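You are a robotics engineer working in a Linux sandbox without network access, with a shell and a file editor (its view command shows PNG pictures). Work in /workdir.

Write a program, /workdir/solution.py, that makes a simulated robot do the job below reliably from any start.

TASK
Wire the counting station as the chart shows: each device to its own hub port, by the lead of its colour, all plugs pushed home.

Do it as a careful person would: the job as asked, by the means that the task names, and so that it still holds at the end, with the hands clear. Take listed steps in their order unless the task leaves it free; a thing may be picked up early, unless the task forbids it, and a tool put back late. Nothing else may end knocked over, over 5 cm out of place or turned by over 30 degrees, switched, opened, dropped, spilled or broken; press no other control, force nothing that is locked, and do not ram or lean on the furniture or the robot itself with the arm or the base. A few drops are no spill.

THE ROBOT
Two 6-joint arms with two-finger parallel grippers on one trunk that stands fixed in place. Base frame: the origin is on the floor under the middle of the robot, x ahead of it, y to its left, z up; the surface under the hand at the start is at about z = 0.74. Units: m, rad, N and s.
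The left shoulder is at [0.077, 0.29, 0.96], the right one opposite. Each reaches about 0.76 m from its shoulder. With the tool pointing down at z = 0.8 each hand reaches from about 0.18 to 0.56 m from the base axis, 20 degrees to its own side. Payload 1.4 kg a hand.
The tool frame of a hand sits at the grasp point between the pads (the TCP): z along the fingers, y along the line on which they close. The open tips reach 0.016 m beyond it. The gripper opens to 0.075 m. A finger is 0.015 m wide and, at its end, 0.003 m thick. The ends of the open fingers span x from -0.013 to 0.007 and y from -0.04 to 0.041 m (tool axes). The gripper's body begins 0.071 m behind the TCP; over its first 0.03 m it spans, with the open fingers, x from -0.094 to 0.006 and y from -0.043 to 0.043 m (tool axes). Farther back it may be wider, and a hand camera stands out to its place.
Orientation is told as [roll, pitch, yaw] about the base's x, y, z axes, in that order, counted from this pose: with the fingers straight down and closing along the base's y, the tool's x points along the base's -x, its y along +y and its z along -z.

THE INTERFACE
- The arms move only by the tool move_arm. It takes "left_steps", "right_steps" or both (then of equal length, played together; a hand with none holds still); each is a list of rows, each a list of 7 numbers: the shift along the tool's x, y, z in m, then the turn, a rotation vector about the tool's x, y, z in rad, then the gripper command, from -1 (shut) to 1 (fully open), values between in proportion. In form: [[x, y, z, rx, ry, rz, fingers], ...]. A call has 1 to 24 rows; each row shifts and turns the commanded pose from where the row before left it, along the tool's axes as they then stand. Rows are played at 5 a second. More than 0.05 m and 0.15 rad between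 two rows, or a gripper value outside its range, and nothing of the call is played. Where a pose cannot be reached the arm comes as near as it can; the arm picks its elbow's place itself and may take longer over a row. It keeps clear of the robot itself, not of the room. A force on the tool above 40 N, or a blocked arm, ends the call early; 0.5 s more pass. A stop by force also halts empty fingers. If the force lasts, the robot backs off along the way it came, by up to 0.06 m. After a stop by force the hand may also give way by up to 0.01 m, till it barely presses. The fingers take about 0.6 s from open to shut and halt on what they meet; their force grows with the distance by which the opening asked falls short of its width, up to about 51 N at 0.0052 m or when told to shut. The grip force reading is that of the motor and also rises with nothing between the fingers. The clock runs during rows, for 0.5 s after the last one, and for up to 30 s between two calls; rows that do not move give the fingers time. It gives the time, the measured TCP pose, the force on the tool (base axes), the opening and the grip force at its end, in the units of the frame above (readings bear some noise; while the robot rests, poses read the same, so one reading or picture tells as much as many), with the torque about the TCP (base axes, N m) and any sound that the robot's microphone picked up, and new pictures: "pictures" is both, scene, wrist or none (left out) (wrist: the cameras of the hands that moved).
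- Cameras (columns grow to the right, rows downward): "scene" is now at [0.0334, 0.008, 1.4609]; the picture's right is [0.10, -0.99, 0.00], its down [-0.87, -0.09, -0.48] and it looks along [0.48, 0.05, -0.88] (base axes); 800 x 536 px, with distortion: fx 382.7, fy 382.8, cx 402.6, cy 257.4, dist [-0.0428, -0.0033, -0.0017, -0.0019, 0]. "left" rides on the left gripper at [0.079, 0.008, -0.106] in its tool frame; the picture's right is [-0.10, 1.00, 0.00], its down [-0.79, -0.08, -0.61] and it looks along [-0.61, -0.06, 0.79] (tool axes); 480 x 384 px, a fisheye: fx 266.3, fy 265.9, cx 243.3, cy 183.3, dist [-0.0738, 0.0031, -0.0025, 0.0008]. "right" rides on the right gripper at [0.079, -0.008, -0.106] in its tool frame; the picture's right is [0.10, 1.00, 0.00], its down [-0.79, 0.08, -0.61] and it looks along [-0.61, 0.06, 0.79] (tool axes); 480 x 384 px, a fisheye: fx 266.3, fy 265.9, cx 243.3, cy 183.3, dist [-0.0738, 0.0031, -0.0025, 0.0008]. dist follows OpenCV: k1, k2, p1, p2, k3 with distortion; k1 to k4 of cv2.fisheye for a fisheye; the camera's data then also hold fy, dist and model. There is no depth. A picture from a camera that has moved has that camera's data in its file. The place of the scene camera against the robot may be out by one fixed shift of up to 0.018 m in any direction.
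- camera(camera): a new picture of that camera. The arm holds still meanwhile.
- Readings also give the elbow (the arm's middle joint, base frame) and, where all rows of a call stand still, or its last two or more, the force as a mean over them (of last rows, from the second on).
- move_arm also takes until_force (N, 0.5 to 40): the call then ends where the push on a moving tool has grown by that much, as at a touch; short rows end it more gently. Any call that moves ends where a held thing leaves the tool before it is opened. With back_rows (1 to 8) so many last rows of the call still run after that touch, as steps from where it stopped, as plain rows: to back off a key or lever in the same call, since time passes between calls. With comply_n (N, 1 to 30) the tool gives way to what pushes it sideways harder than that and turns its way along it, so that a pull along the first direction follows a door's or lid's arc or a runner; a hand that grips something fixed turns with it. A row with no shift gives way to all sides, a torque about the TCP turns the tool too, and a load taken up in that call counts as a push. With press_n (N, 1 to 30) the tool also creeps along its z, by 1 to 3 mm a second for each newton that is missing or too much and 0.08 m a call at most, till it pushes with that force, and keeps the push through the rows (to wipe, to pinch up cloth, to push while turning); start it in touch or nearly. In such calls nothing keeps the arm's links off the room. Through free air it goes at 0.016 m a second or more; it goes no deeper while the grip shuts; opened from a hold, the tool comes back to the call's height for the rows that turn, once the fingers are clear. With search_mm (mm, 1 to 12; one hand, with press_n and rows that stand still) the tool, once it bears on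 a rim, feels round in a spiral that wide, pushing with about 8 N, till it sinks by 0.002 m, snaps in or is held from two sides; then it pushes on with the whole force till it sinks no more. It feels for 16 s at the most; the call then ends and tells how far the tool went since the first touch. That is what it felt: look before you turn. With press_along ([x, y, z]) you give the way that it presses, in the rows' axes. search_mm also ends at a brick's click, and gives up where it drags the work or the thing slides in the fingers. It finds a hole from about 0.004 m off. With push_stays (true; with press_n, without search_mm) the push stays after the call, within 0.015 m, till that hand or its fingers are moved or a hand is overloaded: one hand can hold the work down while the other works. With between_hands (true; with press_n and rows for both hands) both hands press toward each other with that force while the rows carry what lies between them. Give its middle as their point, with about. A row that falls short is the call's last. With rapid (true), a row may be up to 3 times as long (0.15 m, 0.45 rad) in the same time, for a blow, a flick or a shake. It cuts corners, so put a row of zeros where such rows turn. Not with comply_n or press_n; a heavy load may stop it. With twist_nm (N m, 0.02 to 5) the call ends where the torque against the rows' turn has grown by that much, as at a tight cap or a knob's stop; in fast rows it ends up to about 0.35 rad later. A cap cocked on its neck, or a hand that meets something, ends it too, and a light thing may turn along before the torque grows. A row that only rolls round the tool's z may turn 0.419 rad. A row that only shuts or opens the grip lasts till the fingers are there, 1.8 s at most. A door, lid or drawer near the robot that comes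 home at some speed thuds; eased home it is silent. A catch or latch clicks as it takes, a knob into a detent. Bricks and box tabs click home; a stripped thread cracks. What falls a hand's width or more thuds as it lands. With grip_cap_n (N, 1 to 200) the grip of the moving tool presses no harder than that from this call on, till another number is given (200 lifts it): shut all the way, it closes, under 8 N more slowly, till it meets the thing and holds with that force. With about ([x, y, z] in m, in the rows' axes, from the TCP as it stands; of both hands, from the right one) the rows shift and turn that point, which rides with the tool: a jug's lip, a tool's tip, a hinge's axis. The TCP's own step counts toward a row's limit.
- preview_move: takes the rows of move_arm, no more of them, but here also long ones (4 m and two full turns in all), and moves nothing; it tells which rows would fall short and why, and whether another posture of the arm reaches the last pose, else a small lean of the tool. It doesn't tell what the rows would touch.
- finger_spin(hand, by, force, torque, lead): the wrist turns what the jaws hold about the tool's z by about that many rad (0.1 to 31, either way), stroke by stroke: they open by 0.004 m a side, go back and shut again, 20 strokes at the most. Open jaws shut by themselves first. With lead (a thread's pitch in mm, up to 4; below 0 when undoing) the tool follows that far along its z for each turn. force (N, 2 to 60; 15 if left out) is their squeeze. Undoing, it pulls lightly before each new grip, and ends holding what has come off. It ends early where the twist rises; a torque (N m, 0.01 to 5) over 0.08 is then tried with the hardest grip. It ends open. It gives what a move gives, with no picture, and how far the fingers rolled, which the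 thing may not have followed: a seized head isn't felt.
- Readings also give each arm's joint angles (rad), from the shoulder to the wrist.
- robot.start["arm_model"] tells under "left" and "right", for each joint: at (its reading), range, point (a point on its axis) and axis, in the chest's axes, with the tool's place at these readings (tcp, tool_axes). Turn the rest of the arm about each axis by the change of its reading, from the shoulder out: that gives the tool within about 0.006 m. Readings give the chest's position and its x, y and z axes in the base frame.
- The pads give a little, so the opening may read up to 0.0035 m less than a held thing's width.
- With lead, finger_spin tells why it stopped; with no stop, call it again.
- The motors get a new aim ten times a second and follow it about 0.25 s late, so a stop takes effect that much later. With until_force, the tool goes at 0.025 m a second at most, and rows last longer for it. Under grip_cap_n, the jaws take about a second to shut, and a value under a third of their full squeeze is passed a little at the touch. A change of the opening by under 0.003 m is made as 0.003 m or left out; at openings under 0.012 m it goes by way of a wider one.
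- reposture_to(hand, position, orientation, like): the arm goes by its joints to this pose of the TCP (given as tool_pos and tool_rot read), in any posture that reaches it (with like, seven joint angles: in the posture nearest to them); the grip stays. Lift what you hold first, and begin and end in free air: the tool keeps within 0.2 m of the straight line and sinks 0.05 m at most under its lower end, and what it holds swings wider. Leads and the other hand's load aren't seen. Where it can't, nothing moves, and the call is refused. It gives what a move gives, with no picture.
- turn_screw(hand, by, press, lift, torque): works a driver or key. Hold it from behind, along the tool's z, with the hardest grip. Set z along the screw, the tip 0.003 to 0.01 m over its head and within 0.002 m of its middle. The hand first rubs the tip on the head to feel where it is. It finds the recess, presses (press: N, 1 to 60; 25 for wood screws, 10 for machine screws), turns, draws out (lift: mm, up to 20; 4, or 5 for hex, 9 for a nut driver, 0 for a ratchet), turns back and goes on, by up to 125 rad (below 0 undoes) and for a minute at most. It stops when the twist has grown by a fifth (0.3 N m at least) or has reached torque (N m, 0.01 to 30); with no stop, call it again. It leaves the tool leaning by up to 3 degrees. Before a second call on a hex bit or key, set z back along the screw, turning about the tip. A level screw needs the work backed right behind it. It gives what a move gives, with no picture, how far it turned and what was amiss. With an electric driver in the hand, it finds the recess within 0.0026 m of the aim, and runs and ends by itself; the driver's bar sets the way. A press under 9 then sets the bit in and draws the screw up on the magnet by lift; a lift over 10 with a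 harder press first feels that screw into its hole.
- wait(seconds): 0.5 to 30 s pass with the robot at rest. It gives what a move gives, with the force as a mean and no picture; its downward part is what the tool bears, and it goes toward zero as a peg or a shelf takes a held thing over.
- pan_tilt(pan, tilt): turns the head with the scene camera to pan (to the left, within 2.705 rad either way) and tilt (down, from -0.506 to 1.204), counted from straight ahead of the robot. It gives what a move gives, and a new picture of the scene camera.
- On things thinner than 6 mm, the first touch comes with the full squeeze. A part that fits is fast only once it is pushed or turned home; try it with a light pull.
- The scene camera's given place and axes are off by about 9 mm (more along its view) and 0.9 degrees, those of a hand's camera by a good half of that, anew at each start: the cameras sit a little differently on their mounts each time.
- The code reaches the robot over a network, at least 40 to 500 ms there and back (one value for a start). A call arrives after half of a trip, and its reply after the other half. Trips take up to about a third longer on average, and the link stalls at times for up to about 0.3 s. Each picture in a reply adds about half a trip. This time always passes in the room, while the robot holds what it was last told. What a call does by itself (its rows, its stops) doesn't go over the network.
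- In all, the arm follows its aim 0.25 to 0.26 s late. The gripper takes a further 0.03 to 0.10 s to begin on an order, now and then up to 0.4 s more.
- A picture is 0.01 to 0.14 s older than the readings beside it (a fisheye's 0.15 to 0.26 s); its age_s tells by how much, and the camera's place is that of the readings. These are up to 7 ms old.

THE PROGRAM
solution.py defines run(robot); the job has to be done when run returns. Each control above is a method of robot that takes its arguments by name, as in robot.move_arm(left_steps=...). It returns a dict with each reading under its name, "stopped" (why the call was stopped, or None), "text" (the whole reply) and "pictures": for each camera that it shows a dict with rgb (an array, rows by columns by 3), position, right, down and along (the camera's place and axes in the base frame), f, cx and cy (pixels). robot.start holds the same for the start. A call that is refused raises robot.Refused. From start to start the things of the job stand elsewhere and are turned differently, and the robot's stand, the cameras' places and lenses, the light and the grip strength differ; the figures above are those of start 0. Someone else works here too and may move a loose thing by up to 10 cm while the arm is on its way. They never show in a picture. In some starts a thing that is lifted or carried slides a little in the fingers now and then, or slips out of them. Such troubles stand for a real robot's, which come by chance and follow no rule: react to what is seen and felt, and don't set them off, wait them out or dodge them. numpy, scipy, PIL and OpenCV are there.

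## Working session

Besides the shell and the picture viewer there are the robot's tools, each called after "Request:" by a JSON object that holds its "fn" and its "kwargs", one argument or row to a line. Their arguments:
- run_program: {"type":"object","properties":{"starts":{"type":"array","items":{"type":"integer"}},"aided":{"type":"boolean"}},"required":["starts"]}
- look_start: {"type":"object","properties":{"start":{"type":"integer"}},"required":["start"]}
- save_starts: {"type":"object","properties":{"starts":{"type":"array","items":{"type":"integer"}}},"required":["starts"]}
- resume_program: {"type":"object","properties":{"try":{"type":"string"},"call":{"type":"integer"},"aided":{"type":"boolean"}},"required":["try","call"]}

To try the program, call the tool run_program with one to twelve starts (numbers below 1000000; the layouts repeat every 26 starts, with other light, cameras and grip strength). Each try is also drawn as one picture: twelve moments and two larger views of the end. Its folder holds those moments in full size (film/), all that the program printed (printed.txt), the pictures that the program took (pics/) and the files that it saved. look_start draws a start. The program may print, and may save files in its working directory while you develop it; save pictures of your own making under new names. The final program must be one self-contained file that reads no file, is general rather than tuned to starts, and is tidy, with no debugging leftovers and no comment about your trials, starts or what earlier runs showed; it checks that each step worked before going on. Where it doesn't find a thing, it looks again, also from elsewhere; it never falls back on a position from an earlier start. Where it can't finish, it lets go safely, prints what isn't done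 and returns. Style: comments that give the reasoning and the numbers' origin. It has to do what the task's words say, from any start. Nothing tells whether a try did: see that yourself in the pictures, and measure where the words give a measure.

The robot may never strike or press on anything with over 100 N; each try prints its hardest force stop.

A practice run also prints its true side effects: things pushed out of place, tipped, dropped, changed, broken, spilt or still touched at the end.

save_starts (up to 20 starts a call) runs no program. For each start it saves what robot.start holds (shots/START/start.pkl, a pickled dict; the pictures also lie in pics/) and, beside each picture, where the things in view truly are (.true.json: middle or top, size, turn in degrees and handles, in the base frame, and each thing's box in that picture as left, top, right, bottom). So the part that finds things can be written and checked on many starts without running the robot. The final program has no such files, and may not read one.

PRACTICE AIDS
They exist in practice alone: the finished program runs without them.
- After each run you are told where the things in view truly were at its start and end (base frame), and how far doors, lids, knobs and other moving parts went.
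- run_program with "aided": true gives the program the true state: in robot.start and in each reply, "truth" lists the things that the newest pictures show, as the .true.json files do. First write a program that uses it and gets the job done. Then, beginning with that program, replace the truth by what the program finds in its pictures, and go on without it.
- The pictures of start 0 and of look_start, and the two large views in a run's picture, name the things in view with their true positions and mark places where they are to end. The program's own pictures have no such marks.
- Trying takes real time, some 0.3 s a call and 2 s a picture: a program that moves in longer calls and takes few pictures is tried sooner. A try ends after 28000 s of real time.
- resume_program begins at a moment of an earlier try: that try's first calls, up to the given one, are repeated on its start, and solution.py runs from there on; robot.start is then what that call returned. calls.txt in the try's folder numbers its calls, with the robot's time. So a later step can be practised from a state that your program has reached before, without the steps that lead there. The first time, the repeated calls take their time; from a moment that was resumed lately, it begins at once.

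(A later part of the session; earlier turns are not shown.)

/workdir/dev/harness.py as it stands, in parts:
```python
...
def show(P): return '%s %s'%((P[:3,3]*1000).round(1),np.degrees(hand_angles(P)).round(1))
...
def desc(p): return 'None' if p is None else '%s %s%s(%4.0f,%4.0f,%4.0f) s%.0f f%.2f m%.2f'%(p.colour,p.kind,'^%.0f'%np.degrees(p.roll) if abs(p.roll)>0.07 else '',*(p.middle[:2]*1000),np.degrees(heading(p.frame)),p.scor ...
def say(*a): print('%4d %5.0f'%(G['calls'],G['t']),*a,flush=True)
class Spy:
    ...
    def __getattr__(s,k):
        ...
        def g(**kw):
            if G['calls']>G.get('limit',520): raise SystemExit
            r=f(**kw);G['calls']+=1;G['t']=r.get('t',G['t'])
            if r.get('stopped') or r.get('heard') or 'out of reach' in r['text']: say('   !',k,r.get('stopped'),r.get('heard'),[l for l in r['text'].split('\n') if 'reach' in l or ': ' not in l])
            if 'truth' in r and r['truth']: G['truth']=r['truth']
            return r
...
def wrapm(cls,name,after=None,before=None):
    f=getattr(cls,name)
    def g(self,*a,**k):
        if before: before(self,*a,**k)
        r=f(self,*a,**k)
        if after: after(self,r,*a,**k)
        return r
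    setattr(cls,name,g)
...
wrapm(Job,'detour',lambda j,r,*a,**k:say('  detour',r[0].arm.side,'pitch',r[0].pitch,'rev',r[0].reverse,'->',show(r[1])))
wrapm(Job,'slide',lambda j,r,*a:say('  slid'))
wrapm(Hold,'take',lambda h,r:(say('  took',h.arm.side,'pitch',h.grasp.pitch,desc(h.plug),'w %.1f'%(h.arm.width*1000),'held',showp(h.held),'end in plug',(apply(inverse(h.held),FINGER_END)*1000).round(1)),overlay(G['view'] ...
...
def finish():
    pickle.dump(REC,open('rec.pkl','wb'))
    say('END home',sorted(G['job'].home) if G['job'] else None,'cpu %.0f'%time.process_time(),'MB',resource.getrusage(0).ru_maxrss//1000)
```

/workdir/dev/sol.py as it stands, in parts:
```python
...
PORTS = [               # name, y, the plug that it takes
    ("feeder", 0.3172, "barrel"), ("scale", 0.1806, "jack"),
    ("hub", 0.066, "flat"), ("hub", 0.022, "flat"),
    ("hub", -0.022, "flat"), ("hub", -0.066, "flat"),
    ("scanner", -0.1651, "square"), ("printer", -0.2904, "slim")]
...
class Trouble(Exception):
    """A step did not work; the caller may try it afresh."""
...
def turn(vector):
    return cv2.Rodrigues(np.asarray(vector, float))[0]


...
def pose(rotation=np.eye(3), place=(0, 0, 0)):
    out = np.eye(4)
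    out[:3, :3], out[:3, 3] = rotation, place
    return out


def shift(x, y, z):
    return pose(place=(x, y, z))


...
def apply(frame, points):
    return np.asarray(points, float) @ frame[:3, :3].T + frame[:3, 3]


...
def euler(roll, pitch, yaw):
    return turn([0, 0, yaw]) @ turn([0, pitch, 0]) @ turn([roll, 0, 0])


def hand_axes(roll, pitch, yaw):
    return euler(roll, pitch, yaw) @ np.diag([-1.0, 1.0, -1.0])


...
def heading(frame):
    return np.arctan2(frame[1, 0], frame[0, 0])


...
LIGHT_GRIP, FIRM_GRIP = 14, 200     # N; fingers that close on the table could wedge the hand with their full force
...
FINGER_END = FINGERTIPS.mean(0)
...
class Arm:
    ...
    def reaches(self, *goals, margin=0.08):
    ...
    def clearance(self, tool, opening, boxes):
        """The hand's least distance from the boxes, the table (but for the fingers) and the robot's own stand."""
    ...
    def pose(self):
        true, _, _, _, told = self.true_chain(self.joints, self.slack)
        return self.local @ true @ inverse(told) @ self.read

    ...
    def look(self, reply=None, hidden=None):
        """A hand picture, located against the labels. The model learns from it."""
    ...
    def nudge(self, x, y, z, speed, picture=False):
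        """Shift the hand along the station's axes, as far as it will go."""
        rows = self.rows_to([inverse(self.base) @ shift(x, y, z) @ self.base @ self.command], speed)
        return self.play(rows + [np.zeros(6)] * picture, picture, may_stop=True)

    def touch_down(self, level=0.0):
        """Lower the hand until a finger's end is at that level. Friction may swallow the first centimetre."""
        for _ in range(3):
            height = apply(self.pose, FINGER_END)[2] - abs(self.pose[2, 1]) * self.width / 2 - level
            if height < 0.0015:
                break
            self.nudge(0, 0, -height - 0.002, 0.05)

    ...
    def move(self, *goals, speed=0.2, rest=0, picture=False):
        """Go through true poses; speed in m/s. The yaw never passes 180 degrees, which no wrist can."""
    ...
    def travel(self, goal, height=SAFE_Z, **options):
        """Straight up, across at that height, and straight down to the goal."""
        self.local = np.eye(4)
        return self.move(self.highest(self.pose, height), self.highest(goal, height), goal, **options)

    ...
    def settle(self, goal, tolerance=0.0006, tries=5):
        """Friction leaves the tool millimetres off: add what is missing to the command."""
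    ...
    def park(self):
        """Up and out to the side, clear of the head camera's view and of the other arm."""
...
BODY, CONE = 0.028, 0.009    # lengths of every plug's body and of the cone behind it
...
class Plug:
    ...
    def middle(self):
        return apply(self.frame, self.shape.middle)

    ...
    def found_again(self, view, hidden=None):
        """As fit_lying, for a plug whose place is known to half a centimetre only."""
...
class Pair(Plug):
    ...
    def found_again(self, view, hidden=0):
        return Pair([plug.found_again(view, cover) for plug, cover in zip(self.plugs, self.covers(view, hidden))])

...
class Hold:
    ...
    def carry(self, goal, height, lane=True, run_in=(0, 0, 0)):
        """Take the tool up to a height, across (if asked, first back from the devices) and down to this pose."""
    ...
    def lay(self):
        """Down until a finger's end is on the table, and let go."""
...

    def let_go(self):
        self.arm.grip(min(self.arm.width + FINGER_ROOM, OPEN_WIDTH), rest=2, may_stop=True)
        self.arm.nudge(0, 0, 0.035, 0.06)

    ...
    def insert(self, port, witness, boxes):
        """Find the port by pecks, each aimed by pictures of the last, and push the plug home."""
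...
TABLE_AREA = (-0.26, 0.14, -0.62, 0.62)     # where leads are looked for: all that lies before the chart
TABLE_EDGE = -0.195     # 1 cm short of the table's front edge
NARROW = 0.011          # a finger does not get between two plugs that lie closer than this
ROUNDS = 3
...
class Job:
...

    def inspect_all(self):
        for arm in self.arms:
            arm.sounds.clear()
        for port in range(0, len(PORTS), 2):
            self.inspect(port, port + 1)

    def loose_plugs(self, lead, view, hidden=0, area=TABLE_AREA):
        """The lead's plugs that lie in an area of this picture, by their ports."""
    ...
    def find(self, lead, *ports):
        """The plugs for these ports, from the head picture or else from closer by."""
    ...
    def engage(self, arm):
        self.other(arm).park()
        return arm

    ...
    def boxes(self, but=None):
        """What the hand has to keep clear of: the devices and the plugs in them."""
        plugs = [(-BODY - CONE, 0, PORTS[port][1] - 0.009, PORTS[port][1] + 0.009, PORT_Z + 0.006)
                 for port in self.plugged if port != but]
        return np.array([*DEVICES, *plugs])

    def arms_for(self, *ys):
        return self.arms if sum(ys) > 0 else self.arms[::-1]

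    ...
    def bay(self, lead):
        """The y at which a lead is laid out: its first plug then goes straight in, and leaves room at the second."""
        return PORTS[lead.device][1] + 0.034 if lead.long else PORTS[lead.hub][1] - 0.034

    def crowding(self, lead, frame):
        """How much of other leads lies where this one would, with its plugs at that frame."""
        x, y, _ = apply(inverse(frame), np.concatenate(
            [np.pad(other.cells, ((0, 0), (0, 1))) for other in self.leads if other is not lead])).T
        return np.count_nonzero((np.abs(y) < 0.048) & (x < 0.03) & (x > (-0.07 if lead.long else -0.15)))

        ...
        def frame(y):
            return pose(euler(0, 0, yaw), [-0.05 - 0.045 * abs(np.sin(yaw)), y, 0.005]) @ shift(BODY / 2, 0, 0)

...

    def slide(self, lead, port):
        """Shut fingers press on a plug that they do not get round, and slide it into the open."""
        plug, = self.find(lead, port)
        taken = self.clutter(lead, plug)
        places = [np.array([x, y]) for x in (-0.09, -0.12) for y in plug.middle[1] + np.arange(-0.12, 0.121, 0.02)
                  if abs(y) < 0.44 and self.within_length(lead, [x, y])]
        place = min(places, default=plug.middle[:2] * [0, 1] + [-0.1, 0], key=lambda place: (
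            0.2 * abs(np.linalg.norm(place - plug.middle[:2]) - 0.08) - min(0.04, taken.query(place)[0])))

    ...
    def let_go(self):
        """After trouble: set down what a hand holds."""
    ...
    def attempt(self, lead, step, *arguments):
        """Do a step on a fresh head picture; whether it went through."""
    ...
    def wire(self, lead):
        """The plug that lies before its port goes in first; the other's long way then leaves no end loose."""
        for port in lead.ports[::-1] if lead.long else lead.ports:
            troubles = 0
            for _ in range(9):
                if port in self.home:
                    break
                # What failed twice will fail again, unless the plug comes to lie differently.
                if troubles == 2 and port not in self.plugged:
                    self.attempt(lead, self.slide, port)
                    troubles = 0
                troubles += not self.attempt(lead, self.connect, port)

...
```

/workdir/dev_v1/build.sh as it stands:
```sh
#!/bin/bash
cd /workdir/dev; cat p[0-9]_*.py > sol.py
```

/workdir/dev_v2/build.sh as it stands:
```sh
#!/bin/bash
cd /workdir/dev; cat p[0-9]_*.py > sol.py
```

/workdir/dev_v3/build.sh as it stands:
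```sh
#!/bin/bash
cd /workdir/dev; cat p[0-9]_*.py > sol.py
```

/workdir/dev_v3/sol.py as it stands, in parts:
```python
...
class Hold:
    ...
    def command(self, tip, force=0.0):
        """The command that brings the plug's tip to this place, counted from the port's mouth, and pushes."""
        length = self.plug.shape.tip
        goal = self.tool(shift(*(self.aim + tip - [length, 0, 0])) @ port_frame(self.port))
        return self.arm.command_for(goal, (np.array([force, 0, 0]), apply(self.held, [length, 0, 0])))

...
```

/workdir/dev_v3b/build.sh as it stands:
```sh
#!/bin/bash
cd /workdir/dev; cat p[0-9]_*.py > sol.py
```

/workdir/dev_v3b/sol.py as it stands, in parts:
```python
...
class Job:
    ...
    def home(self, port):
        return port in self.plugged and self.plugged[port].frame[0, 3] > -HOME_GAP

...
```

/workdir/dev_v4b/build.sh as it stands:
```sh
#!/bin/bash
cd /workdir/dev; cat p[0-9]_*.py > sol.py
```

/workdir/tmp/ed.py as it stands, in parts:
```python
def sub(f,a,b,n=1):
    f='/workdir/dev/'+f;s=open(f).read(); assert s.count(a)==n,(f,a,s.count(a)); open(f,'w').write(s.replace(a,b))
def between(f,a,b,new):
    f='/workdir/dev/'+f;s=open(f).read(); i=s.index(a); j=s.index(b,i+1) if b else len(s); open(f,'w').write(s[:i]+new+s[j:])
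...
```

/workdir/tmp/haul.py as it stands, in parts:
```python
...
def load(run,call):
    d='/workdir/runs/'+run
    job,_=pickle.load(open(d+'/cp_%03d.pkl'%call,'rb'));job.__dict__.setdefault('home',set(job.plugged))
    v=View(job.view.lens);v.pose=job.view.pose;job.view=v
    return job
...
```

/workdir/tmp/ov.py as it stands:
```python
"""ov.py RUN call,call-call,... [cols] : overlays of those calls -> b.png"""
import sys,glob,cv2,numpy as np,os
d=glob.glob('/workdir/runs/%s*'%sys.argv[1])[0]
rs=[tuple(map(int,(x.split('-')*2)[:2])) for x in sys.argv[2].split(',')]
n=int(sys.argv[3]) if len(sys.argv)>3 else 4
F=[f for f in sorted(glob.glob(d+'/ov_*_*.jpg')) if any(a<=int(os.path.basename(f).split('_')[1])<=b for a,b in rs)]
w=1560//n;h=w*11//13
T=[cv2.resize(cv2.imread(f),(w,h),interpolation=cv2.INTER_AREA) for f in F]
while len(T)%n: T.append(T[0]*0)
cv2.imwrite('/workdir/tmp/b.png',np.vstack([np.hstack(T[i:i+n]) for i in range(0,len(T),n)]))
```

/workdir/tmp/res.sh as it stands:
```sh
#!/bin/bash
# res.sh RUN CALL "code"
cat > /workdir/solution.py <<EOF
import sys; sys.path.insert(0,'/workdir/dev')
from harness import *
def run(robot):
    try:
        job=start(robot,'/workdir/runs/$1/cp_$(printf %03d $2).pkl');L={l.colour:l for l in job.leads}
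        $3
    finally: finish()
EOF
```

View /workdir/runs/031_start0/film.png

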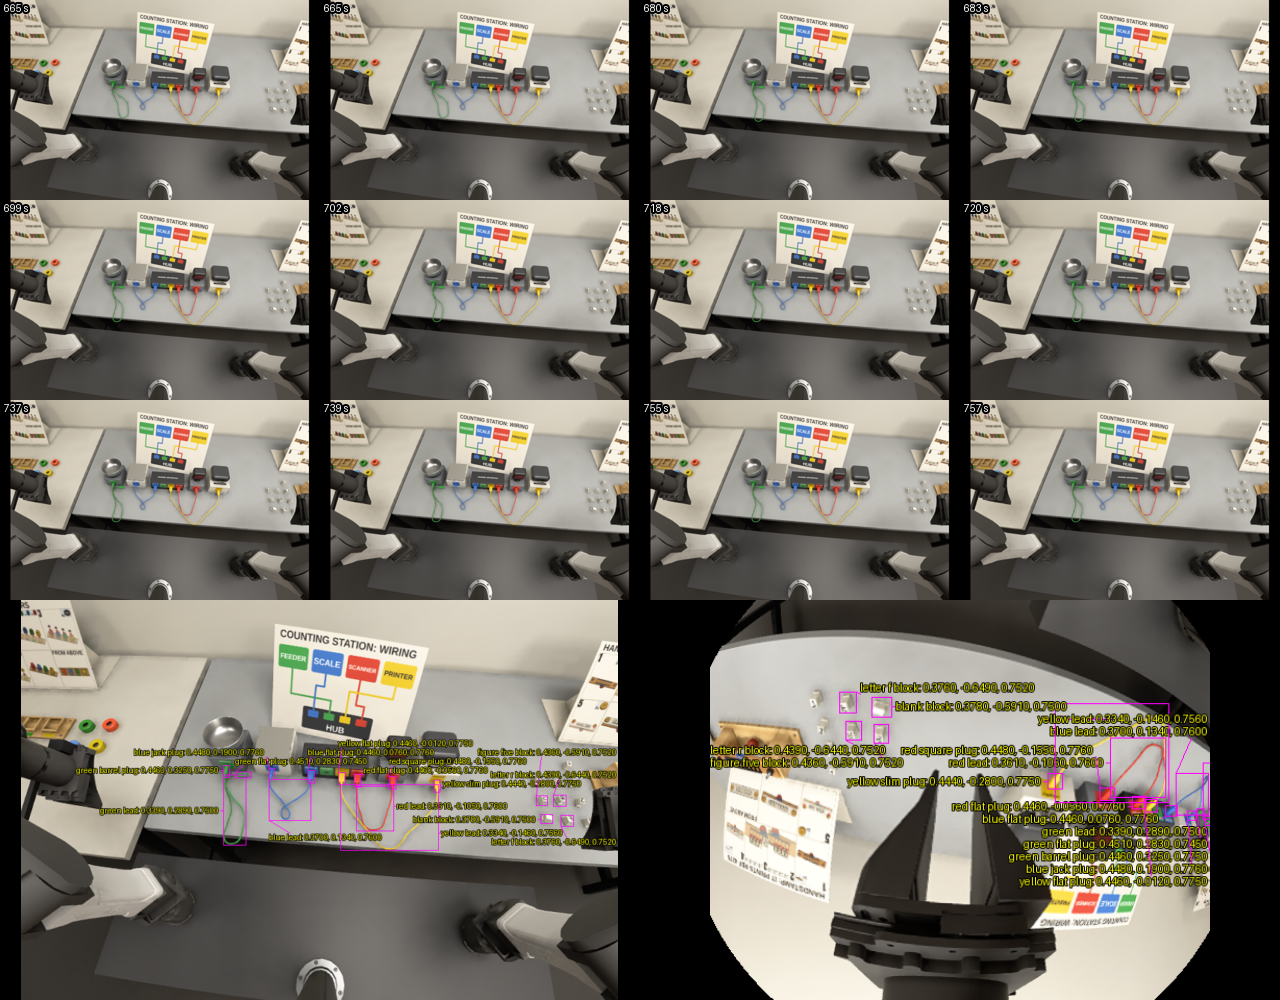

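View /workdir/tmp/a.png

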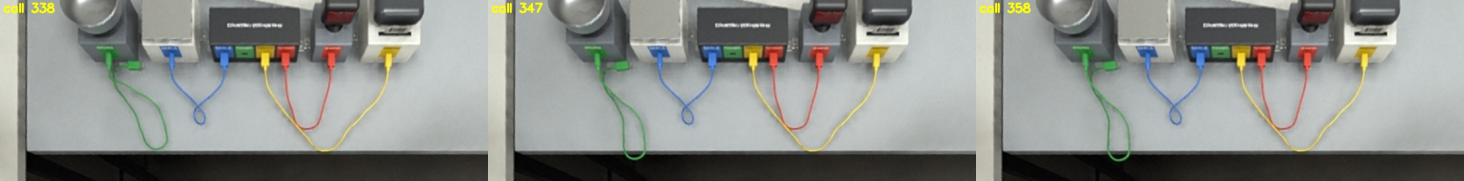

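```bash
cd /workdir; for r in 028_start0 028_start1 028_start2 028_start4; do echo == $r; grep -E "sees radi|SURVEY" runs/$r/log.txt | grep "sees radi" | cut -c1-150; done
```

```text
== 028_start0
  21    40   sees radi blue flat(-116, -28,  90) s481 f0.78 m0.95 blue jack( -68, -28,  89) s293 f0.72 m0.91
  42    82   sees radi red flat( -67, 126,-108) s400 f0.65 m0.96 red square(-112, 142,-109) s370 f0.62 m0.97
  63   126   sees radi blue flat( -30,  57,  -2) s502 f0.90 m0.89 blue jack( -42,   7,  -0) s283 f0.80 m0.95
  64   126   sees radi red flat( -34, -85,  -5) s455 f0.81 m0.93 red square( -35,-122,   5) s418 f0.74 m0.96
  91   177   sees radi red square( -31,-121,  -6) s432 f0.79 m0.96
 121   236   sees radi blue flat( -30,  57,  -2) s495 f0.90 m0.85 blue jack( -42,   8,  -0) s281 f0.79 m0.95
 150   290   sees radi blue jack( -39,   7, -10) s270 f0.73 m0.97
 180   348   sees radi yellow flat(-125,-373, 165) s420 f0.63 m0.92 yellow slim(-114,-327, 166) s315 f0.62 m0.95
 201   390   sees radi yellow flat(-110,-218,  80) s387 f0.59 m0.95 yellow slim^-90( -66,-225,  80) s269 f0.62 m0.91
 229   447   sees radi yellow flat(-111,-223,  74) s406 f0.62 m0.95
 260   507   sees radi green flat( -65, 304, 159) s433 f0.72 m0.84 green barrel( -49, 350, 159) s269 f0.65 m0.72
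 281   552   sees radi green flat( -64, 256, -86) s429 f0.69 m0.92 green barrel(-115, 252, -97) s263 f0.66 m0.81
 295   577   sees radi green flat( -64, 257, -89) s424 f0.69 m0.91 green barrel(-111, 242, -81) s244 f0.58 m0.80
 325   641   sees radi green flat( -29, 265,-107) s430 f0.72 m0.89
 337   665   sees radi green flat( -10, 275, -88) s472 f0.77 m0.88
 338   665   sees radi green flat( -10, 275, -87) s464 f0.77 m0.87
== 028_start1
  21    39   sees radi blue flat(-162, -54,  94) s509 f0.83 m0.88 blue jack(-114, -51,  94) s322 f0.79 m0.93
  41    79   sees radi red flat(-118, 108,-126) s466 f0.78 m0.96 red square(-157, 137,-125) s443 f0.79 m0.95
  61   121   sees radi blue flat( -32,  58,  -1) s536 f0.94 m0.93 blue jack( -37,  15,   4) s308 f0.84 m0.97
  62   121   sees radi red flat( -35, -87,  -7) s511 f0.88 m0.96 red square( -35,-122,   6) s478 f0.84 m0.95
  89   172   sees radi red square( -31,-121,  -7) s473 f0.86 m0.95
 121   233   sees radi blue flat( -31,  58,  -1) s533 f0.93 m0.93 blue jack( -37,  15,   4) s306 f0.84 m0.98
 151   287   sees radi blue jack( -33,  14,  -5) s302 f0.84 m0.96
 179   340   sees radi yellow flat( -91,-459,-176) s593 f0.82 m0.95 yellow slim( -92,-411,-176) s465 f0.83 m0.95
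 200   382   sees radi yellow flat(-108,-221,  69) s526 f0.82 m0.90 yellow slim( -62,-237,  68) s415 f0.77 m0.99
 227   435   sees radi yellow flat(-107,-219,  64) s522 f0.80 m0.92
 254   484   sees radi green flat( -76, 436, 160) s525 f0.80 m0.91 green barrel( -60, 482, 160) s382 f0.79 m0.86
 276   528   sees radi green flat( -66, 261, -69) s504 f0.81 m0.91 green barrel(-110, 247, -69) s300 f0.71 m0.74
 302   580   sees radi green flat( -66, 261, -69) s508 f0.81 m0.91
== 028_start2
  21    44   sees radi blue flat(-153, -26, 120) s518 f0.87 m0.93 blue jack(-112,  -3, 120) s331 f0.84 m0.91
  44    94   sees radi red flat(-113,  71,-126) s476 f0.80 m0.93 red square(-152,  98,-125) s443 f0.78 m0.96
  67   144   sees radi blue flat( -30,  25,  -2) s526 f0.92 m0.97 blue jack( -34, -17,   5) s307 f0.84 m0.98
  87   187   sees radi red flat( -36, -88,  -6) s489 f0.87 m0.95 red square( -36,-125,   6) s487 f0.88 m0.92
 114   244   sees radi red square( -32,-124,  -8) s476 f0.89 m0.96
 144   307   sees radi blue flat( -47,  53,  -6) s519 f0.91 m0.93 blue jack( -48,  16,   2) s287 f0.80 m0.97
 171   361   sees radi blue jack( -38,  13,  -9) s313 f0.87 m0.95
 201   428   sees radi yellow flat(-107,-450,-146) s614 f0.87 m0.95 yellow slim(-132,-410,-147) s493 f0.89 m0.92
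 221   476   sees radi yellow flat(-107,-218,  71) s548 f0.85 m0.94 yellow slim( -60,-240,  67) s452 f0.87 m0.94
 249   540   sees radi yellow flat(-105,-215,  64) s545 f0.85 m0.93
 276   596   sees radi green flat( -77, 308, 170) s513 f0.81 m0.90 green barrel( -69, 356, 170) s338 f0.76 m0.85
 297   643   sees radi green flat( -73, 248, -97) s467 f0.76 m0.87 green barrel(-114, 247, -91) s348 f0.82 m0.84
 324   705   sees radi green flat( -51, 236,-113) s441 f0.75 m0.86
 339   734   sees radi green flat( -80, 208,-115) s451 f0.76 m0.88
 353   762   sees radi green flat( -87, 198,-115) s437 f0.75 m0.85
 367   789   sees radi green flat( -91, 196,-115) s454 f0.78 m0.84
== 028_start4
  22    39   sees radi red flat(-112,  65, -86) s498 f0.80 m0.97 red square(-160,  61, -85) s459 f0.76 m0.96
  45    82   sees radi blue flat( -85,-179, 105) s502 f0.81 m0.94 blue jack( -39,-165, 106) s321 f0.79 m0.94
  67   127   sees radi red flat( -35, -88,  -5) s471 f0.85 m0.92 red square( -35,-124,   6) s450 f0.81 m0.95
  68   127   sees radi red flat( -35, -88,  -5) s466 f0.84 m0.92 red square( -35,-124,   6) s450 f0.81 m0.95
 153   278   sees radi red flat( -38, -67,  -2) s463 f0.86 m0.81 red square( -32,-122,  -7) s445 f0.84 m0.95
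 180   325   sees radi red square( -31,-123,  -6) s443 f0.83 m0.94
 211   384   sees radi blue flat( -68,  37, -52) s509 f0.84 m0.91 blue jack(-102,  10, -51) s306 f0.77 m0.91
 238   433   sees radi blue jack( -87, -14, -43) s276 f0.70 m0.94
 268   492   sees radi yellow flat( -87,-310,-141) s497 f0.79 m0.90 yellow slim(-116,-273,-141) s373 f0.75 m0.85
 290   537   sees radi yellow flat(-112,-219,  82) s480 f0.75 m0.94 yellow slim^-90( -74,-233,  92) s323 f0.78 m0.90
 321   605   sees radi yellow flat(-104,-217,  98) s466 f0.74 m0.94
 350   661   sees radi green flat( -56, 400, 149) s504 f0.76 m0.90 green barrel( -31, 441, 148) s338 f0.72 m0.83
 372   705   sees radi green flat( -70, 252, -90) s437 f0.70 m0.89 green barrel(-111, 250, -90) s296 f0.69 m0.88
 398   759   sees radi green flat( -69, 251, -91) s467 f0.75 m0.91
```

```bash
cd /workdir; cat tmp/ed.py; cat > tmp/e1.py <<'EOF'
import sys; sys.path.insert(0,'/workdir/tmp')
from ed import *
s=open(J).read()
a=s.index("    def slide(self, lead, port):"); b=s.index("    def let_go(self):\n        \"\"\"After trouble")
s=s[:a]+'''    def draw_out(self, lead, port):
        """Shut fingers go down behind the cable of a plug that they do not get round, and draw it into the open."""
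        plug, = self.find(lead, port)
        outward = euler(0, 0, heading(plug.frame))[:, 1] * -np.sign(plug.frame[0, 1])

        def tool(plug, axes):
            # Half the cable and half the fingers' ends make 5 mm.
            end = (apply(plug.frame, [-BODY - CONE - 0.002, 0, 0]) - 0.006 * outward) * [1, 1, 0]
            return pose(axes, end - axes @ FINGER_END)

        for lean, pitch, reverse, arm in product((0.2, 0.4, 0.6), (0, -0.3, 0.3), (0, 1), self.arms_for(plug.middle[1])):
            axes = turn(lean * np.cross([0, 0, 1], outward)) @ hand_axes(0, pitch, heading(plug.frame) + np.pi * reverse)
            goal = tool(plug, axes)
            if (arm.clearance(shift(*0.003 * outward) @ goal, 0, self.boxes()) > 0.003
                    and arm.reaches(goal, shift(0, 0, 0.05) @ goal, shift(*0.07 * outward) @ goal)):
                break
        else:
            raise Trouble("no finger reaches the plug")
        self.engage(arm).opening = 0.04
        seen = plug.found_again(arm.look(arm.travel(shift(*0.04 * outward + [0, 0, 0.06]) @ goal, picture=True)))
        if seen.match < 0.55:
            raise Trouble("the plug is not where it was seen")
        above = shift(0, 0, 0.012) @ tool(seen, axes)
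        arm.opening, arm.squeeze = 0, FIRM_GRIP
        arm.move(shift(*0.02 * outward + [0, 0, 0.03]) @ above, above, speed=0.06)
        arm.settle(above, 0.001, 3)
        arm.touch_down()
        arm.nudge(*0.07 * outward, 0.04)
        arm.nudge(0, 0, 0.04, 0.08)
        lead.wrong.clear()

'''+s[b:]
s=s.replace("self.attempt(lead, self.slide, port)","self.attempt(lead, self.draw_out, port)")
s=s.replace("TABLE_EDGE = -0.195     # 1 cm short of the table's front edge\n","")
open(J,'w').write(s)
s=open('/workdir/dev/harness.py').read().replace("wrapm(Job,'slide',lambda j,r,*a:say('  slid'))","wrapm(Job,'draw_out',lambda j,r,*a:say('  drawn out'))")
open('/workdir/dev/harness.py','w').write(s)
EOF
python3 tmp/e1.py; bash dev/build.sh; tmp/res.sh 028_start0 337 "job.survey();G['verb']=2;job.draw_out(L['green'],3);G['verb']=1;job.wire(L['green']);job.survey()"; cat tmp/haul.py | head -40
```

```text
def sub(f,a,b,n=1):
    f='/workdir/dev/'+f;s=open(f).read(); assert s.count(a)==n,(f,a,s.count(a)); open(f,'w').write(s.replace(a,b))
def between(f,a,b,new):
    f='/workdir/dev/'+f;s=open(f).read(); i=s.index(a); j=s.index(b,i+1) if b else len(s); open(f,'w').write(s[:i]+new+s[j:])
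A,P,H,J,B='p2_arm.py','p3_plug.py','p4_hold.py','p5_job.py','p1_base.py'
import sys;sys.path.insert(0,'/workdir/tmp');import os;os.chdir('/workdir/tmp')
from views import *
from harness import *
def load(run,call):
    d='/workdir/runs/'+run
    job,_=pickle.load(open(d+'/cp_%03d.pkl'%call,'rb'));job.__dict__.setdefault('home',set(job.plugged))
    v=View(job.view.lens);v.pose=job.view.pose;job.view=v
    return job
def draw(job,paths,pts=()):
    im=topview(job.view,'');im=cv2.resize(im,None,fx=2,fy=2,interpolation=cv2.INTER_CUBIC)
    f=lambda p:(int((0.58-p[1])/0.00075),int((0.14-p[0])/0.00075))
    for l in job.leads:
        for c in l.cells: cv2.circle(im,f(c),1,(0,0,0),-1)
    for path in paths:
        for c in path: cv2.circle(im,f(c),3,(255,0,255),-1)
    for c in pts: cv2.circle(im,f(c),6,(0,255,255),2)
    return im
if __name__=='__main__':
    T=[]
    for a in sys.argv[1:]:
        run,call,col,port=a.split(',');port=int(port)
        job=load(run,int(call));lead=[l for l in job.leads if l.colour==col][0]
        P={**job.loose_plugs(lead,job.view),**job.plugged}
        paths=[job.cable_of(lead,P[p]) for p in lead.ports if P[p]];pts=[]
        try: g,c,m=job.haul(lead,port);pts=[c.middle,c.middle+m[:3,3]]
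        except Trouble as e: print(e)
        T.append(draw(job,paths,pts))
    cv2.imwrite('/workdir/tmp/a.png',np.vstack(T))Traceback (most recent call last):
  File "/workdir/tmp/e1.py", line 3, in <module>
    s=open(J).read()
      ~~~~^^^
FileNotFoundError: [Errno 2] No such file or directory: 'p5_job.py'
```

```bash
cd /workdir/dev; python3 ../tmp/e1.py; cd ..; bash dev/build.sh; grep -n "draw_out" dev/sol.py dev/harness.py; cat solution.py
```

```text
dev/sol.py:1650:    def draw_out(self, lead, port):
dev/sol.py:1726:                    self.attempt(lead, self.draw_out, port)
dev/harness.py:80:wrapm(Job,'draw_out',lambda j,r,*a:say('  drawn out'))
import sys; sys.path.insert(0,'/workdir/dev')
from harness import *
def run(robot):
    try:
        job=start(robot,'/workdir/runs/028_start0/cp_337.pkl');L={l.colour:l for l in job.leads}
        job.survey();G['verb']=2;job.draw_out(L['green'],3);G['verb']=1;job.wire(L['green']);job.survey()
    finally: finish()
```

Request:
{"fn": "resume_program", "kwargs": {
  "try": "028_start0",
  "call": 337
}}

```text
start 0: the program crashed; ended at 665 s after 1 calls; force stops 0; side effects: none; picture: runs/032_start0/film.png
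truly, at the start (base frame, m): green lead middle [0.471, 0.413, 0.744]; green flat plug middle [0.395, 0.313, 0.745], turned 71.0 degrees; green barrel plug middle [0.41, 0.359, 0.745], turned 71.0 degrees; blue lead middle [0.368, -0.11, 0.742]; blue flat plug middle [0.345, -0.018, 0.745], turned 0.0 degrees; blue jack plug middle [0.393, -0.015, 0.745], turned 0.0 degrees; red lead middle [0.401, 0.227, 0.742]; red flat plug middle [0.394, 0.135, 0.745], turned 160.0 degrees; red square plug middle [0.348, 0.15, 0.746], turned 160.0 degrees; yellow lead middle [0.468, -0.372, 0.742]; yellow flat plug middle [0.335, -0.363, 0.745], turned 76.0 degrees; yellow slim plug middle [0.348, -0.317, 0.744], turned 76.0 degrees; wiring chart middle [0.698, 0.005, 0.873], turned -100.0 degrees
truly, at the end (base frame, m): green lead middle [0.356, 0.274, 0.751]; green flat plug middle [0.451, 0.283, 0.745], turned 179.0 degrees; green barrel plug middle [0.446, 0.325, 0.777], turned -91.0 degrees; blue lead middle [0.37, 0.134, 0.76]; blue flat plug middle [0.446, 0.076, 0.776], turned -90.0 degrees; blue jack plug middle [0.448, 0.19, 0.776], turned -90.0 degrees; red lead middle [0.361, -0.105, 0.76]; red flat plug middle [0.446, -0.056, 0.776], turned -90.0 degrees; red square plug middle [0.448, -0.155, 0.776], turned -90.0 degrees; yellow lead middle [0.334, -0.146, 0.756]; yellow flat plug middle [0.446, -0.012, 0.775], turned -90.0 degrees; yellow slim plug middle [0.444, -0.28, 0.775], turned -91.0 degrees; blank block middle [0.378, -0.591, 0.75], turned -13.0 degrees; letter f block middle [0.376, -0.649, 0.752], turned -78.0 degrees; figure five block middle [0.436, -0.591, 0.752], turned -84.0 degrees; letter r block middle [0.439, -0.644, 0.752], turned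 -76.0 degrees
Traceback (most recent call last):
  File "solution.py", line 6, in run
    job.survey();G['verb']=2;job.draw_out(L['green'],3);G['verb']=1;job.wire(L['green']);job.survey()
                             ~~~~~~~~~~~~^^^^^^^^^^^^^^
  File "/workdir/dev/harness.py", line 27, in g
    r=f(self,*a,**k)
  File "/workdir/dev/sol.py", line 1667, in draw_out
    raise Trouble("no finger reaches the plug")
sol.Trouble: no finger reaches the plug
```

```bash
cd /workdir; cat > tmp/t1.py <<'EOF'
import sys;sys.path.insert(0,'/workdir/tmp')
from haul import *
job=load('028_start0',337);lead=[l for l in job.leads if l.colour=='green'][0]
plug=job.loose_plugs(lead,job.view)[3];print(desc(plug))
outward = euler(0, 0, heading(plug.frame))[:, 1] * -np.sign(plug.frame[0, 1])
print(outward)
for lean,pitch,reverse in product((0.4,0.6,0.75),(0,-0.3,0.3),(0,1)):
    arm=job.arms[0]
    axes = turn(lean * np.cross([0, 0, 1], outward)) @ hand_axes(0, pitch, heading(plug.frame) + np.pi * reverse)
    end = (apply(plug.frame, [-BODY - CONE - 0.002, 0, 0]) - 0.006 * outward) * [1, 1, 0]
    goal=pose(axes, end - axes @ FINGER_END)
    print(lean,pitch,reverse,show(goal),'%.4f %.4f'%(arm.clearance(shift(*0.003 * outward) @ goal, 0, job.boxes()),arm.clearance(shift(*0.003 * outward) @ goal, 0, DEVICES)),arm.reaches(goal),arm.reaches(shift(*0.07*outward)@goal))
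EOF
python3 tmp/t1.py
```

```text
   0     0   sees radi green flat( -10, 275, -88) s472 f0.77 m0.88
green flat( -10, 275, -88) s472 f0.77 m0.88
[-0.99917277 -0.04066653 -0.        ]
0.4 0 0 [-10.7 295.3  14.7] [ 22.9   0.  -87.7] 0.0000 0.0000 True True
0.4 0 1 [-11.2 305.3  14.7] [-22.9   0.   92.3] 0.0000 0.0000 True True
0.4 -0.3 0 [-11.2 300.2  15.4] [ 23.9 -15.8 -94.5] 0.0000 0.0000 True True
0.4 -0.3 1 [-11.2 300.3  15.4] [-23.9 -15.8  99.2] 0.0000 0.0000 True True
0.4 0.3 0 [ -9.7 290.8  12.7] [ 23.9  15.8 -80.8] 0.0000 0.0000 True True
0.4 0.3 1 [-10.5 309.8  12.7] [-23.9  15.8  85.5] 0.0000 0.0000 True True
0.6 0 0 [-13.5 295.2  13.2] [ 34.4   0.  -87.7] 0.0014 0.0031 True True
0.6 0 1 [-14.  305.2  13.2] [-34.4   0.   92.3] 0.0000 0.0031 True True
0.6 -0.3 0 [-14.2 300.1  13.8] [ 35.6 -14.1 -97.6] 0.0000 0.0031 True True
0.6 -0.3 1 [-14.2 300.2  13.8] [-35.6 -14.1 102.2] 0.0000 0.0031 True True
0.6 0.3 0 [-12.1 290.7  11.4] [ 35.6  14.1 -77.8] 0.0000 0.0000 True True
0.6 0.3 1 [-12.9 309.7  11.4] [-35.6  14.1  82.4] 0.0000 0.0031 True True
0.75 0 0 [-15.4 295.1  11.7] [ 43.    0.  -87.7] 0.0016 0.0033 True True
0.75 0 1 [-15.8 305.1  11.7] [-43.   -0.   92.3] 0.0000 0.0033 True True
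0.75 -0.3 0 [-16.1 300.   12.3] [ 44.3 -12.5 -99.6] 0.0000 0.0033 True True
0.75 -0.3 1 [-16.1 300.1  12.3] [-44.3 -12.5 104.2] 0.0000 0.0033 True True
0.75 0.3 0 [-13.7 290.7  10.1] [ 44.3  12.5 -75.8] 0.0012 0.0033 True True
0.75 0.3 1 [-14.5 309.7  10.1] [-44.3  12.5  80.4] 0.0000 0.0033 True True
```

```bash
cd /workdir; python3 - <<'EOF'
import sys; sys.path.insert(0,'/workdir/tmp')
from ed import *
sub(J,"arm.clearance(shift(*0.003 * outward) @ goal, 0, self.boxes()) > 0.003","arm.clearance(shift(*0.003 * outward) @ goal, 0, self.boxes()) > 0.001")
EOF
bash dev/build.sh
```

```text
(no output)
```

Request:
{"fn": "resume_program", "kwargs": {
  "try": "028_start0",
  "call": 337
}}

```text
start 0: the program ran to its end; ended at 705 s after 27 calls; force stops 1, the hardest at 42 N; side effects: none; picture: runs/033_start0/film.png
truly, at the start (base frame, m): green lead middle [0.471, 0.413, 0.744]; green flat plug middle [0.395, 0.313, 0.745], turned 71.0 degrees; green barrel plug middle [0.41, 0.359, 0.745], turned 71.0 degrees; blue lead middle [0.368, -0.11, 0.742]; blue flat plug middle [0.345, -0.018, 0.745], turned 0.0 degrees; blue jack plug middle [0.393, -0.015, 0.745], turned 0.0 degrees; red lead middle [0.401, 0.227, 0.742]; red flat plug middle [0.394, 0.135, 0.745], turned 160.0 degrees; red square plug middle [0.348, 0.15, 0.746], turned 160.0 degrees; yellow lead middle [0.468, -0.372, 0.742]; yellow flat plug middle [0.335, -0.363, 0.745], turned 76.0 degrees; yellow slim plug middle [0.348, -0.317, 0.744], turned 76.0 degrees; wiring chart middle [0.698, 0.005, 0.873], turned -100.0 degrees
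truly, at the end (base frame, m): green lead middle [0.341, 0.296, 0.75]; green flat plug middle [0.451, 0.284, 0.745], turned -180.0 degrees; green barrel plug middle [0.446, 0.325, 0.777], turned -91.0 degrees; blue lead middle [0.369, 0.133, 0.76]; blue flat plug middle [0.446, 0.076, 0.776], turned -90.0 degrees; blue jack plug middle [0.448, 0.19, 0.775], turned -90.0 degrees; red lead middle [0.361, -0.105, 0.76]; red flat plug middle [0.446, -0.056, 0.776], turned -90.0 degrees; red square plug middle [0.448, -0.155, 0.776], turned -90.0 degrees; yellow lead middle [0.334, -0.146, 0.756]; yellow flat plug middle [0.446, -0.012, 0.775], turned -90.0 degrees; yellow slim plug middle [0.444, -0.28, 0.775], turned -91.0 degrees; blank block middle [0.378, -0.591, 0.75], turned -13.0 degrees; letter f block middle [0.376, -0.649, 0.752], turned -78.0 degrees; figure five block middle [0.436, -0.591, 0.752], turned -84.0 degrees; letter r block middle [0.439, -0.644, 0.752], turned -76.0 degrees
```

```bash
cd /workdir; cat runs/033_start0/log.txt | cut -c1-220; python3 tmp/ov.py 033_start0 339-360
```

```text
 338     0 SURVEY home [0, 1, 2, 4, 5, 6, 7]
 338     0   sees radi green flat( -10, 276, -91) s480 f0.78 m0.91
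 339   670       l [-49.8 290.5  73.8] [ 35.9  13.9 -81.1] lag [ 1.5 -1.2  2.5] F [-0.4  0.6  0.2] w 0.04
 339   670   hover green flat( -10, 276, -90) s0 f0.00 m0.96 tilt 1 off [-0.5  0.4 -0.2] marks 67
 340   673       l [-14.1 288.4  23.9] [ 35.8  14.3 -81.3] lag [-1.9 -0.7  0.5] F [-0.4  0.2  0.8] w 0.0
 341   674       l [-12.1 289.5  23.8] [ 35.5  14.  -81.4] lag [-1.5 -2.   0.9] F [-1.2 -0.2  0.7] w 0.0
 342   674       l [-12.2 289.4  23.8] [ 35.3  14.  -81.4] lag [-1.5 -3.6  1.2] F [-1.5 -0.7  2.1] w 0.0
 343   675       l [-12.1 290.   23.6] [ 35.5  14.  -81.3] lag [-1.4 -4.6  1.4] F [-1.9 -3.   2.2] w 0.0
 344   676       l [-12.3 292.4  21.7] [ 36.6  15.1 -80.6] lag [-1.7 -4.4 13.6] F [-10.2  -4.8  12.8] w 0.0
 345   677       l [-12.5 291.8  19.5] [ 37.9  17.  -79.9] lag [-2.  -5.  23.8] F [-17.8  -5.1  22.4] w 0.0
 346   678    ! move_arm stopped in row 2 (left hand): the force on the tool passed its limit at 42 N (the readings are from after the stop); the commanded pose is now the measured one None []
 346   678       l [-12.9 292.5  23.3] [ 38.7  18.2 -79.3] lag [0. 0. 0.] F [-2.8  0.6  4.9] w 0.0
 347   681       l [-80.9 293.   18.8] [ 38.2  17.3 -80. ] lag [ 1.5  0.4 -5.4] F [ 0.6 -0.3  0. ] w 0.0
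 348   682       l [-81.  292.7  59.3] [ 38.1  17.2 -80. ] lag [ 1.   0.6 -5.5] F [ 0.6  1.3 -0.8] w 0.0
 348   682   drawn out
 351   686 SURVEY home [0, 1, 2, 4, 5, 6, 7]
 351   686   sees radi green flat(  -9, 276, -87) s443 f0.73 m0.86
green lead: no grasp reaches the plug
 352   686 SURVEY home [0, 1, 2, 4, 5, 6, 7]
 352   686   sees radi green flat( -10, 277, -90) s441 f0.74 m0.85
green lead: no grasp reaches the plug
 353   686 SURVEY home [0, 1, 2, 4, 5, 6, 7]
 353   686   sees radi green flat(  -9, 276, -87) s440 f0.75 m0.78
green lead: no finger reaches the plug
 354   686 SURVEY home [0, 1, 2, 4, 5, 6, 7]
 354   686   sees radi green flat( -10, 276, -90) s451 f0.74 m0.90
green lead: no grasp reaches the plug
 355   686 SURVEY home [0, 1, 2, 4, 5, 6, 7]
 355   686   sees radi green flat( -10, 276, -90) s443 f0.73 m0.88
green lead: no grasp reaches the plug
 356   686 SURVEY home [0, 1, 2, 4, 5, 6, 7]
 356   686   sees radi green flat( -10, 277, -90) s439 f0.73 m0.85
green lead: no finger reaches the plug
 357   686 SURVEY home [0, 1, 2, 4, 5, 6, 7]
 357   686   sees radi green flat(  -9, 276, -87) s432 f0.74 m0.79
green lead: no grasp reaches the plug
 358   686 SURVEY home [0, 1, 2, 4, 5, 6, 7]
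 358   686   sees radi green flat(  -9, 276, -87) s445 f0.76 m0.80
green lead: no grasp reaches the plug
 359   686 SURVEY home [0, 1, 2, 4, 5, 6, 7]
 359   686   sees radi green flat( -10, 277, -90) s446 f0.74 m0.87
green lead: no finger reaches the plug
 360   686 SURVEY home [0, 1, 2, 4, 5, 6, 7]
 360   686   sees radi green flat(  -9, 276, -87) s432 f0.74 m0.79
green lead: no grasp reaches the plug
 361   686 SURVEY home [0, 1, 2, 4, 5, 6, 7]
 361   686   sees radi green flat( -10, 276, -90) s446 f0.73 m0.89
green lead: no grasp reaches the plug
 362   686 SURVEY home [0, 1, 2, 4, 5, 6, 7]
 362   686   sees radi green flat( -10, 277, -90) s449 f0.74 m0.88
green lead: no finger reaches the plug
 363   686 SURVEY home [0, 1, 2, 4, 5, 6, 7]
 363   686   sees radi green flat(  -9, 276, -87) s440 f0.75 m0.78
green lead: no grasp reaches the plug
 364   686 SURVEY home [0, 1, 2, 4, 5, 6, 7]
 364   686 END home [0, 1, 2, 4, 5, 6, 7] cpu 18 MB 179
```

```bash
cd /workdir; cp dev/p5_job.py tmp/p5_with_hook.py; python3 - <<'EOF'
import sys; sys.path.insert(0,'/workdir/tmp')
from ed import *
between(J,"    def draw_out(self, lead, port):",None,'''    def let_go(self):
        """After trouble: set down what a hand holds, well back from the devices."""
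        hold, self.hold = self.hold, None
        if not hold:
            return
        arm = hold.arm
        if arm.opening == 0 and arm.width > 0.004 and apply(arm.pose, FINGER_END)[2] > 0.012:
            arm.nudge(min(0, -0.09 - arm.pose[0, 3]), 0, 0, 0.05)
            hold.lay()
        else:
            hold.let_go()

    def clear_hands(self):
        self.let_go()
        for arm in self.arms:
            arm.park()

    def attempt(self, step, *arguments):
        """Whether a step went through. A picture that shows too little can also make a fit fail."""
        try:
            step(*arguments)
            return True
        except (Trouble, self.robot.Refused, ValueError, cv2.error) as trouble:
            print("setback:", trouble)
            self.note_setback(trouble)
            return False

    def note_setback(self, trouble):
        pass

    def afresh(self, step, *arguments):
        """Attempt a step with empty hands, on a new head picture."""
        return self.attempt(self.survey) and self.attempt(step, *arguments)

    def stage(self, lead):
        """A wrist turns too little for a long lead to get there in one carry."""
        lead.staged = any(port in self.plugged for port in lead.ports)
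        for _ in range(4):
            if not lead.staged:
                self.afresh(self.lay_out, lead)

    def wire(self, lead):
        """The plug that lies before its port goes in first; the other's long way then leaves no end loose."""
        for port in lead.ports[::-1] if lead.long else lead.ports:
            for _ in range(7):
                if port not in self.home:
                    self.afresh(self.connect, lead, port)

    def work(self):
        if not any(self.attempt(self.prepare) for _ in range(2)):
            return
        self.attempt(self.survey)
        # The short leads lie on each other's side, so the first may have to wait beside its bay for the second.
        first, second = sorted((lead for lead in self.leads if not lead.long),
                               key=lambda lead: self.crowding(lead, shift(-0.036, self.bay(lead), 0)))
        for _ in range(ROUNDS):
            for lead in (first, second, first):
                self.stage(lead)
            for lead in sorted(self.leads, key=lambda lead: lead.long):
                if lead.long:
                    self.stage(lead)
                self.wire(lead)
            self.attempt(self.inspect_all)
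            if len(self.home) == len(PORTS):
                break

    def report(self):
        colours = self.station.colours if self.station else ["unseen"] * len(PORTS)
        missing = [f"the {colour} lead at the {name}" for port, ((name, _, _), colour) in enumerate(zip(PORTS, colours))
                   if port not in self.home]
        print("Not plugged home: " + ", ".join(missing) + "." if missing else "All eight plugs are home.")


def run(robot):
    job = Job(robot)
    try:
        job.work()
    finally:
        any(job.attempt(job.clear_hands) for _ in range(2))
        job.report()
''')
sub(J,'''            print("setback:", trouble)
            self.note_setback(trouble)
            return False

    def note_setback(self, trouble):
        pass
''','''            print("Setback:", trouble)
            return False
''')
sub(J,'''    def inspect_all(self):
''','''    def inspect_all(self):
        self.let_go()
''')
sub(A,'''            if height < 0.0015:
                break
''','''            if height < 0.0015 or self.read[2, 3] - self.command[2, 3] > 0.009:     # there, or held up by something
                break
''')
s=open('/workdir/dev/harness.py').read().replace("wrapm(Job,'draw_out',lambda j,r,*a:say('  drawn out'))\n","""_att=Job.attempt
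def att(self,step,*a):
    def inner(*a):
        try: step(*a)
        except Trouble: raise
        except Exception:
            traceback.print_exc(file=sys.stdout);raise
    return _att(self,inner,*a)
Job.attempt=att
def whole(robot):
    init=Job.__init__
    def grab(self,r): init(self,r);G['job']=self
    Job.__init__=grab
    try: sol.run(Spy(robot))
    finally: finish()
""")
s=s.replace("if G['calls']>G.get('limit',520): raise SystemExit","if G['calls']>G.get('limit',640): raise SystemExit")
open('/workdir/dev/harness.py','w').write(s)
open('/workdir/tmp/stub.py','w').write('''import sys; sys.path.insert(0,'/workdir/dev')
import harness
def run(robot):
    harness.whole(robot)
''')
EOF
bash dev/build.sh; cp tmp/stub.py solution.py; python3 -c "
import sys; sys.path.insert(0,'/workdir/dev')
import harness"; python3 -m pyflakes dev/sol.py
```

```text
python3.13: No module named pyflakes
```

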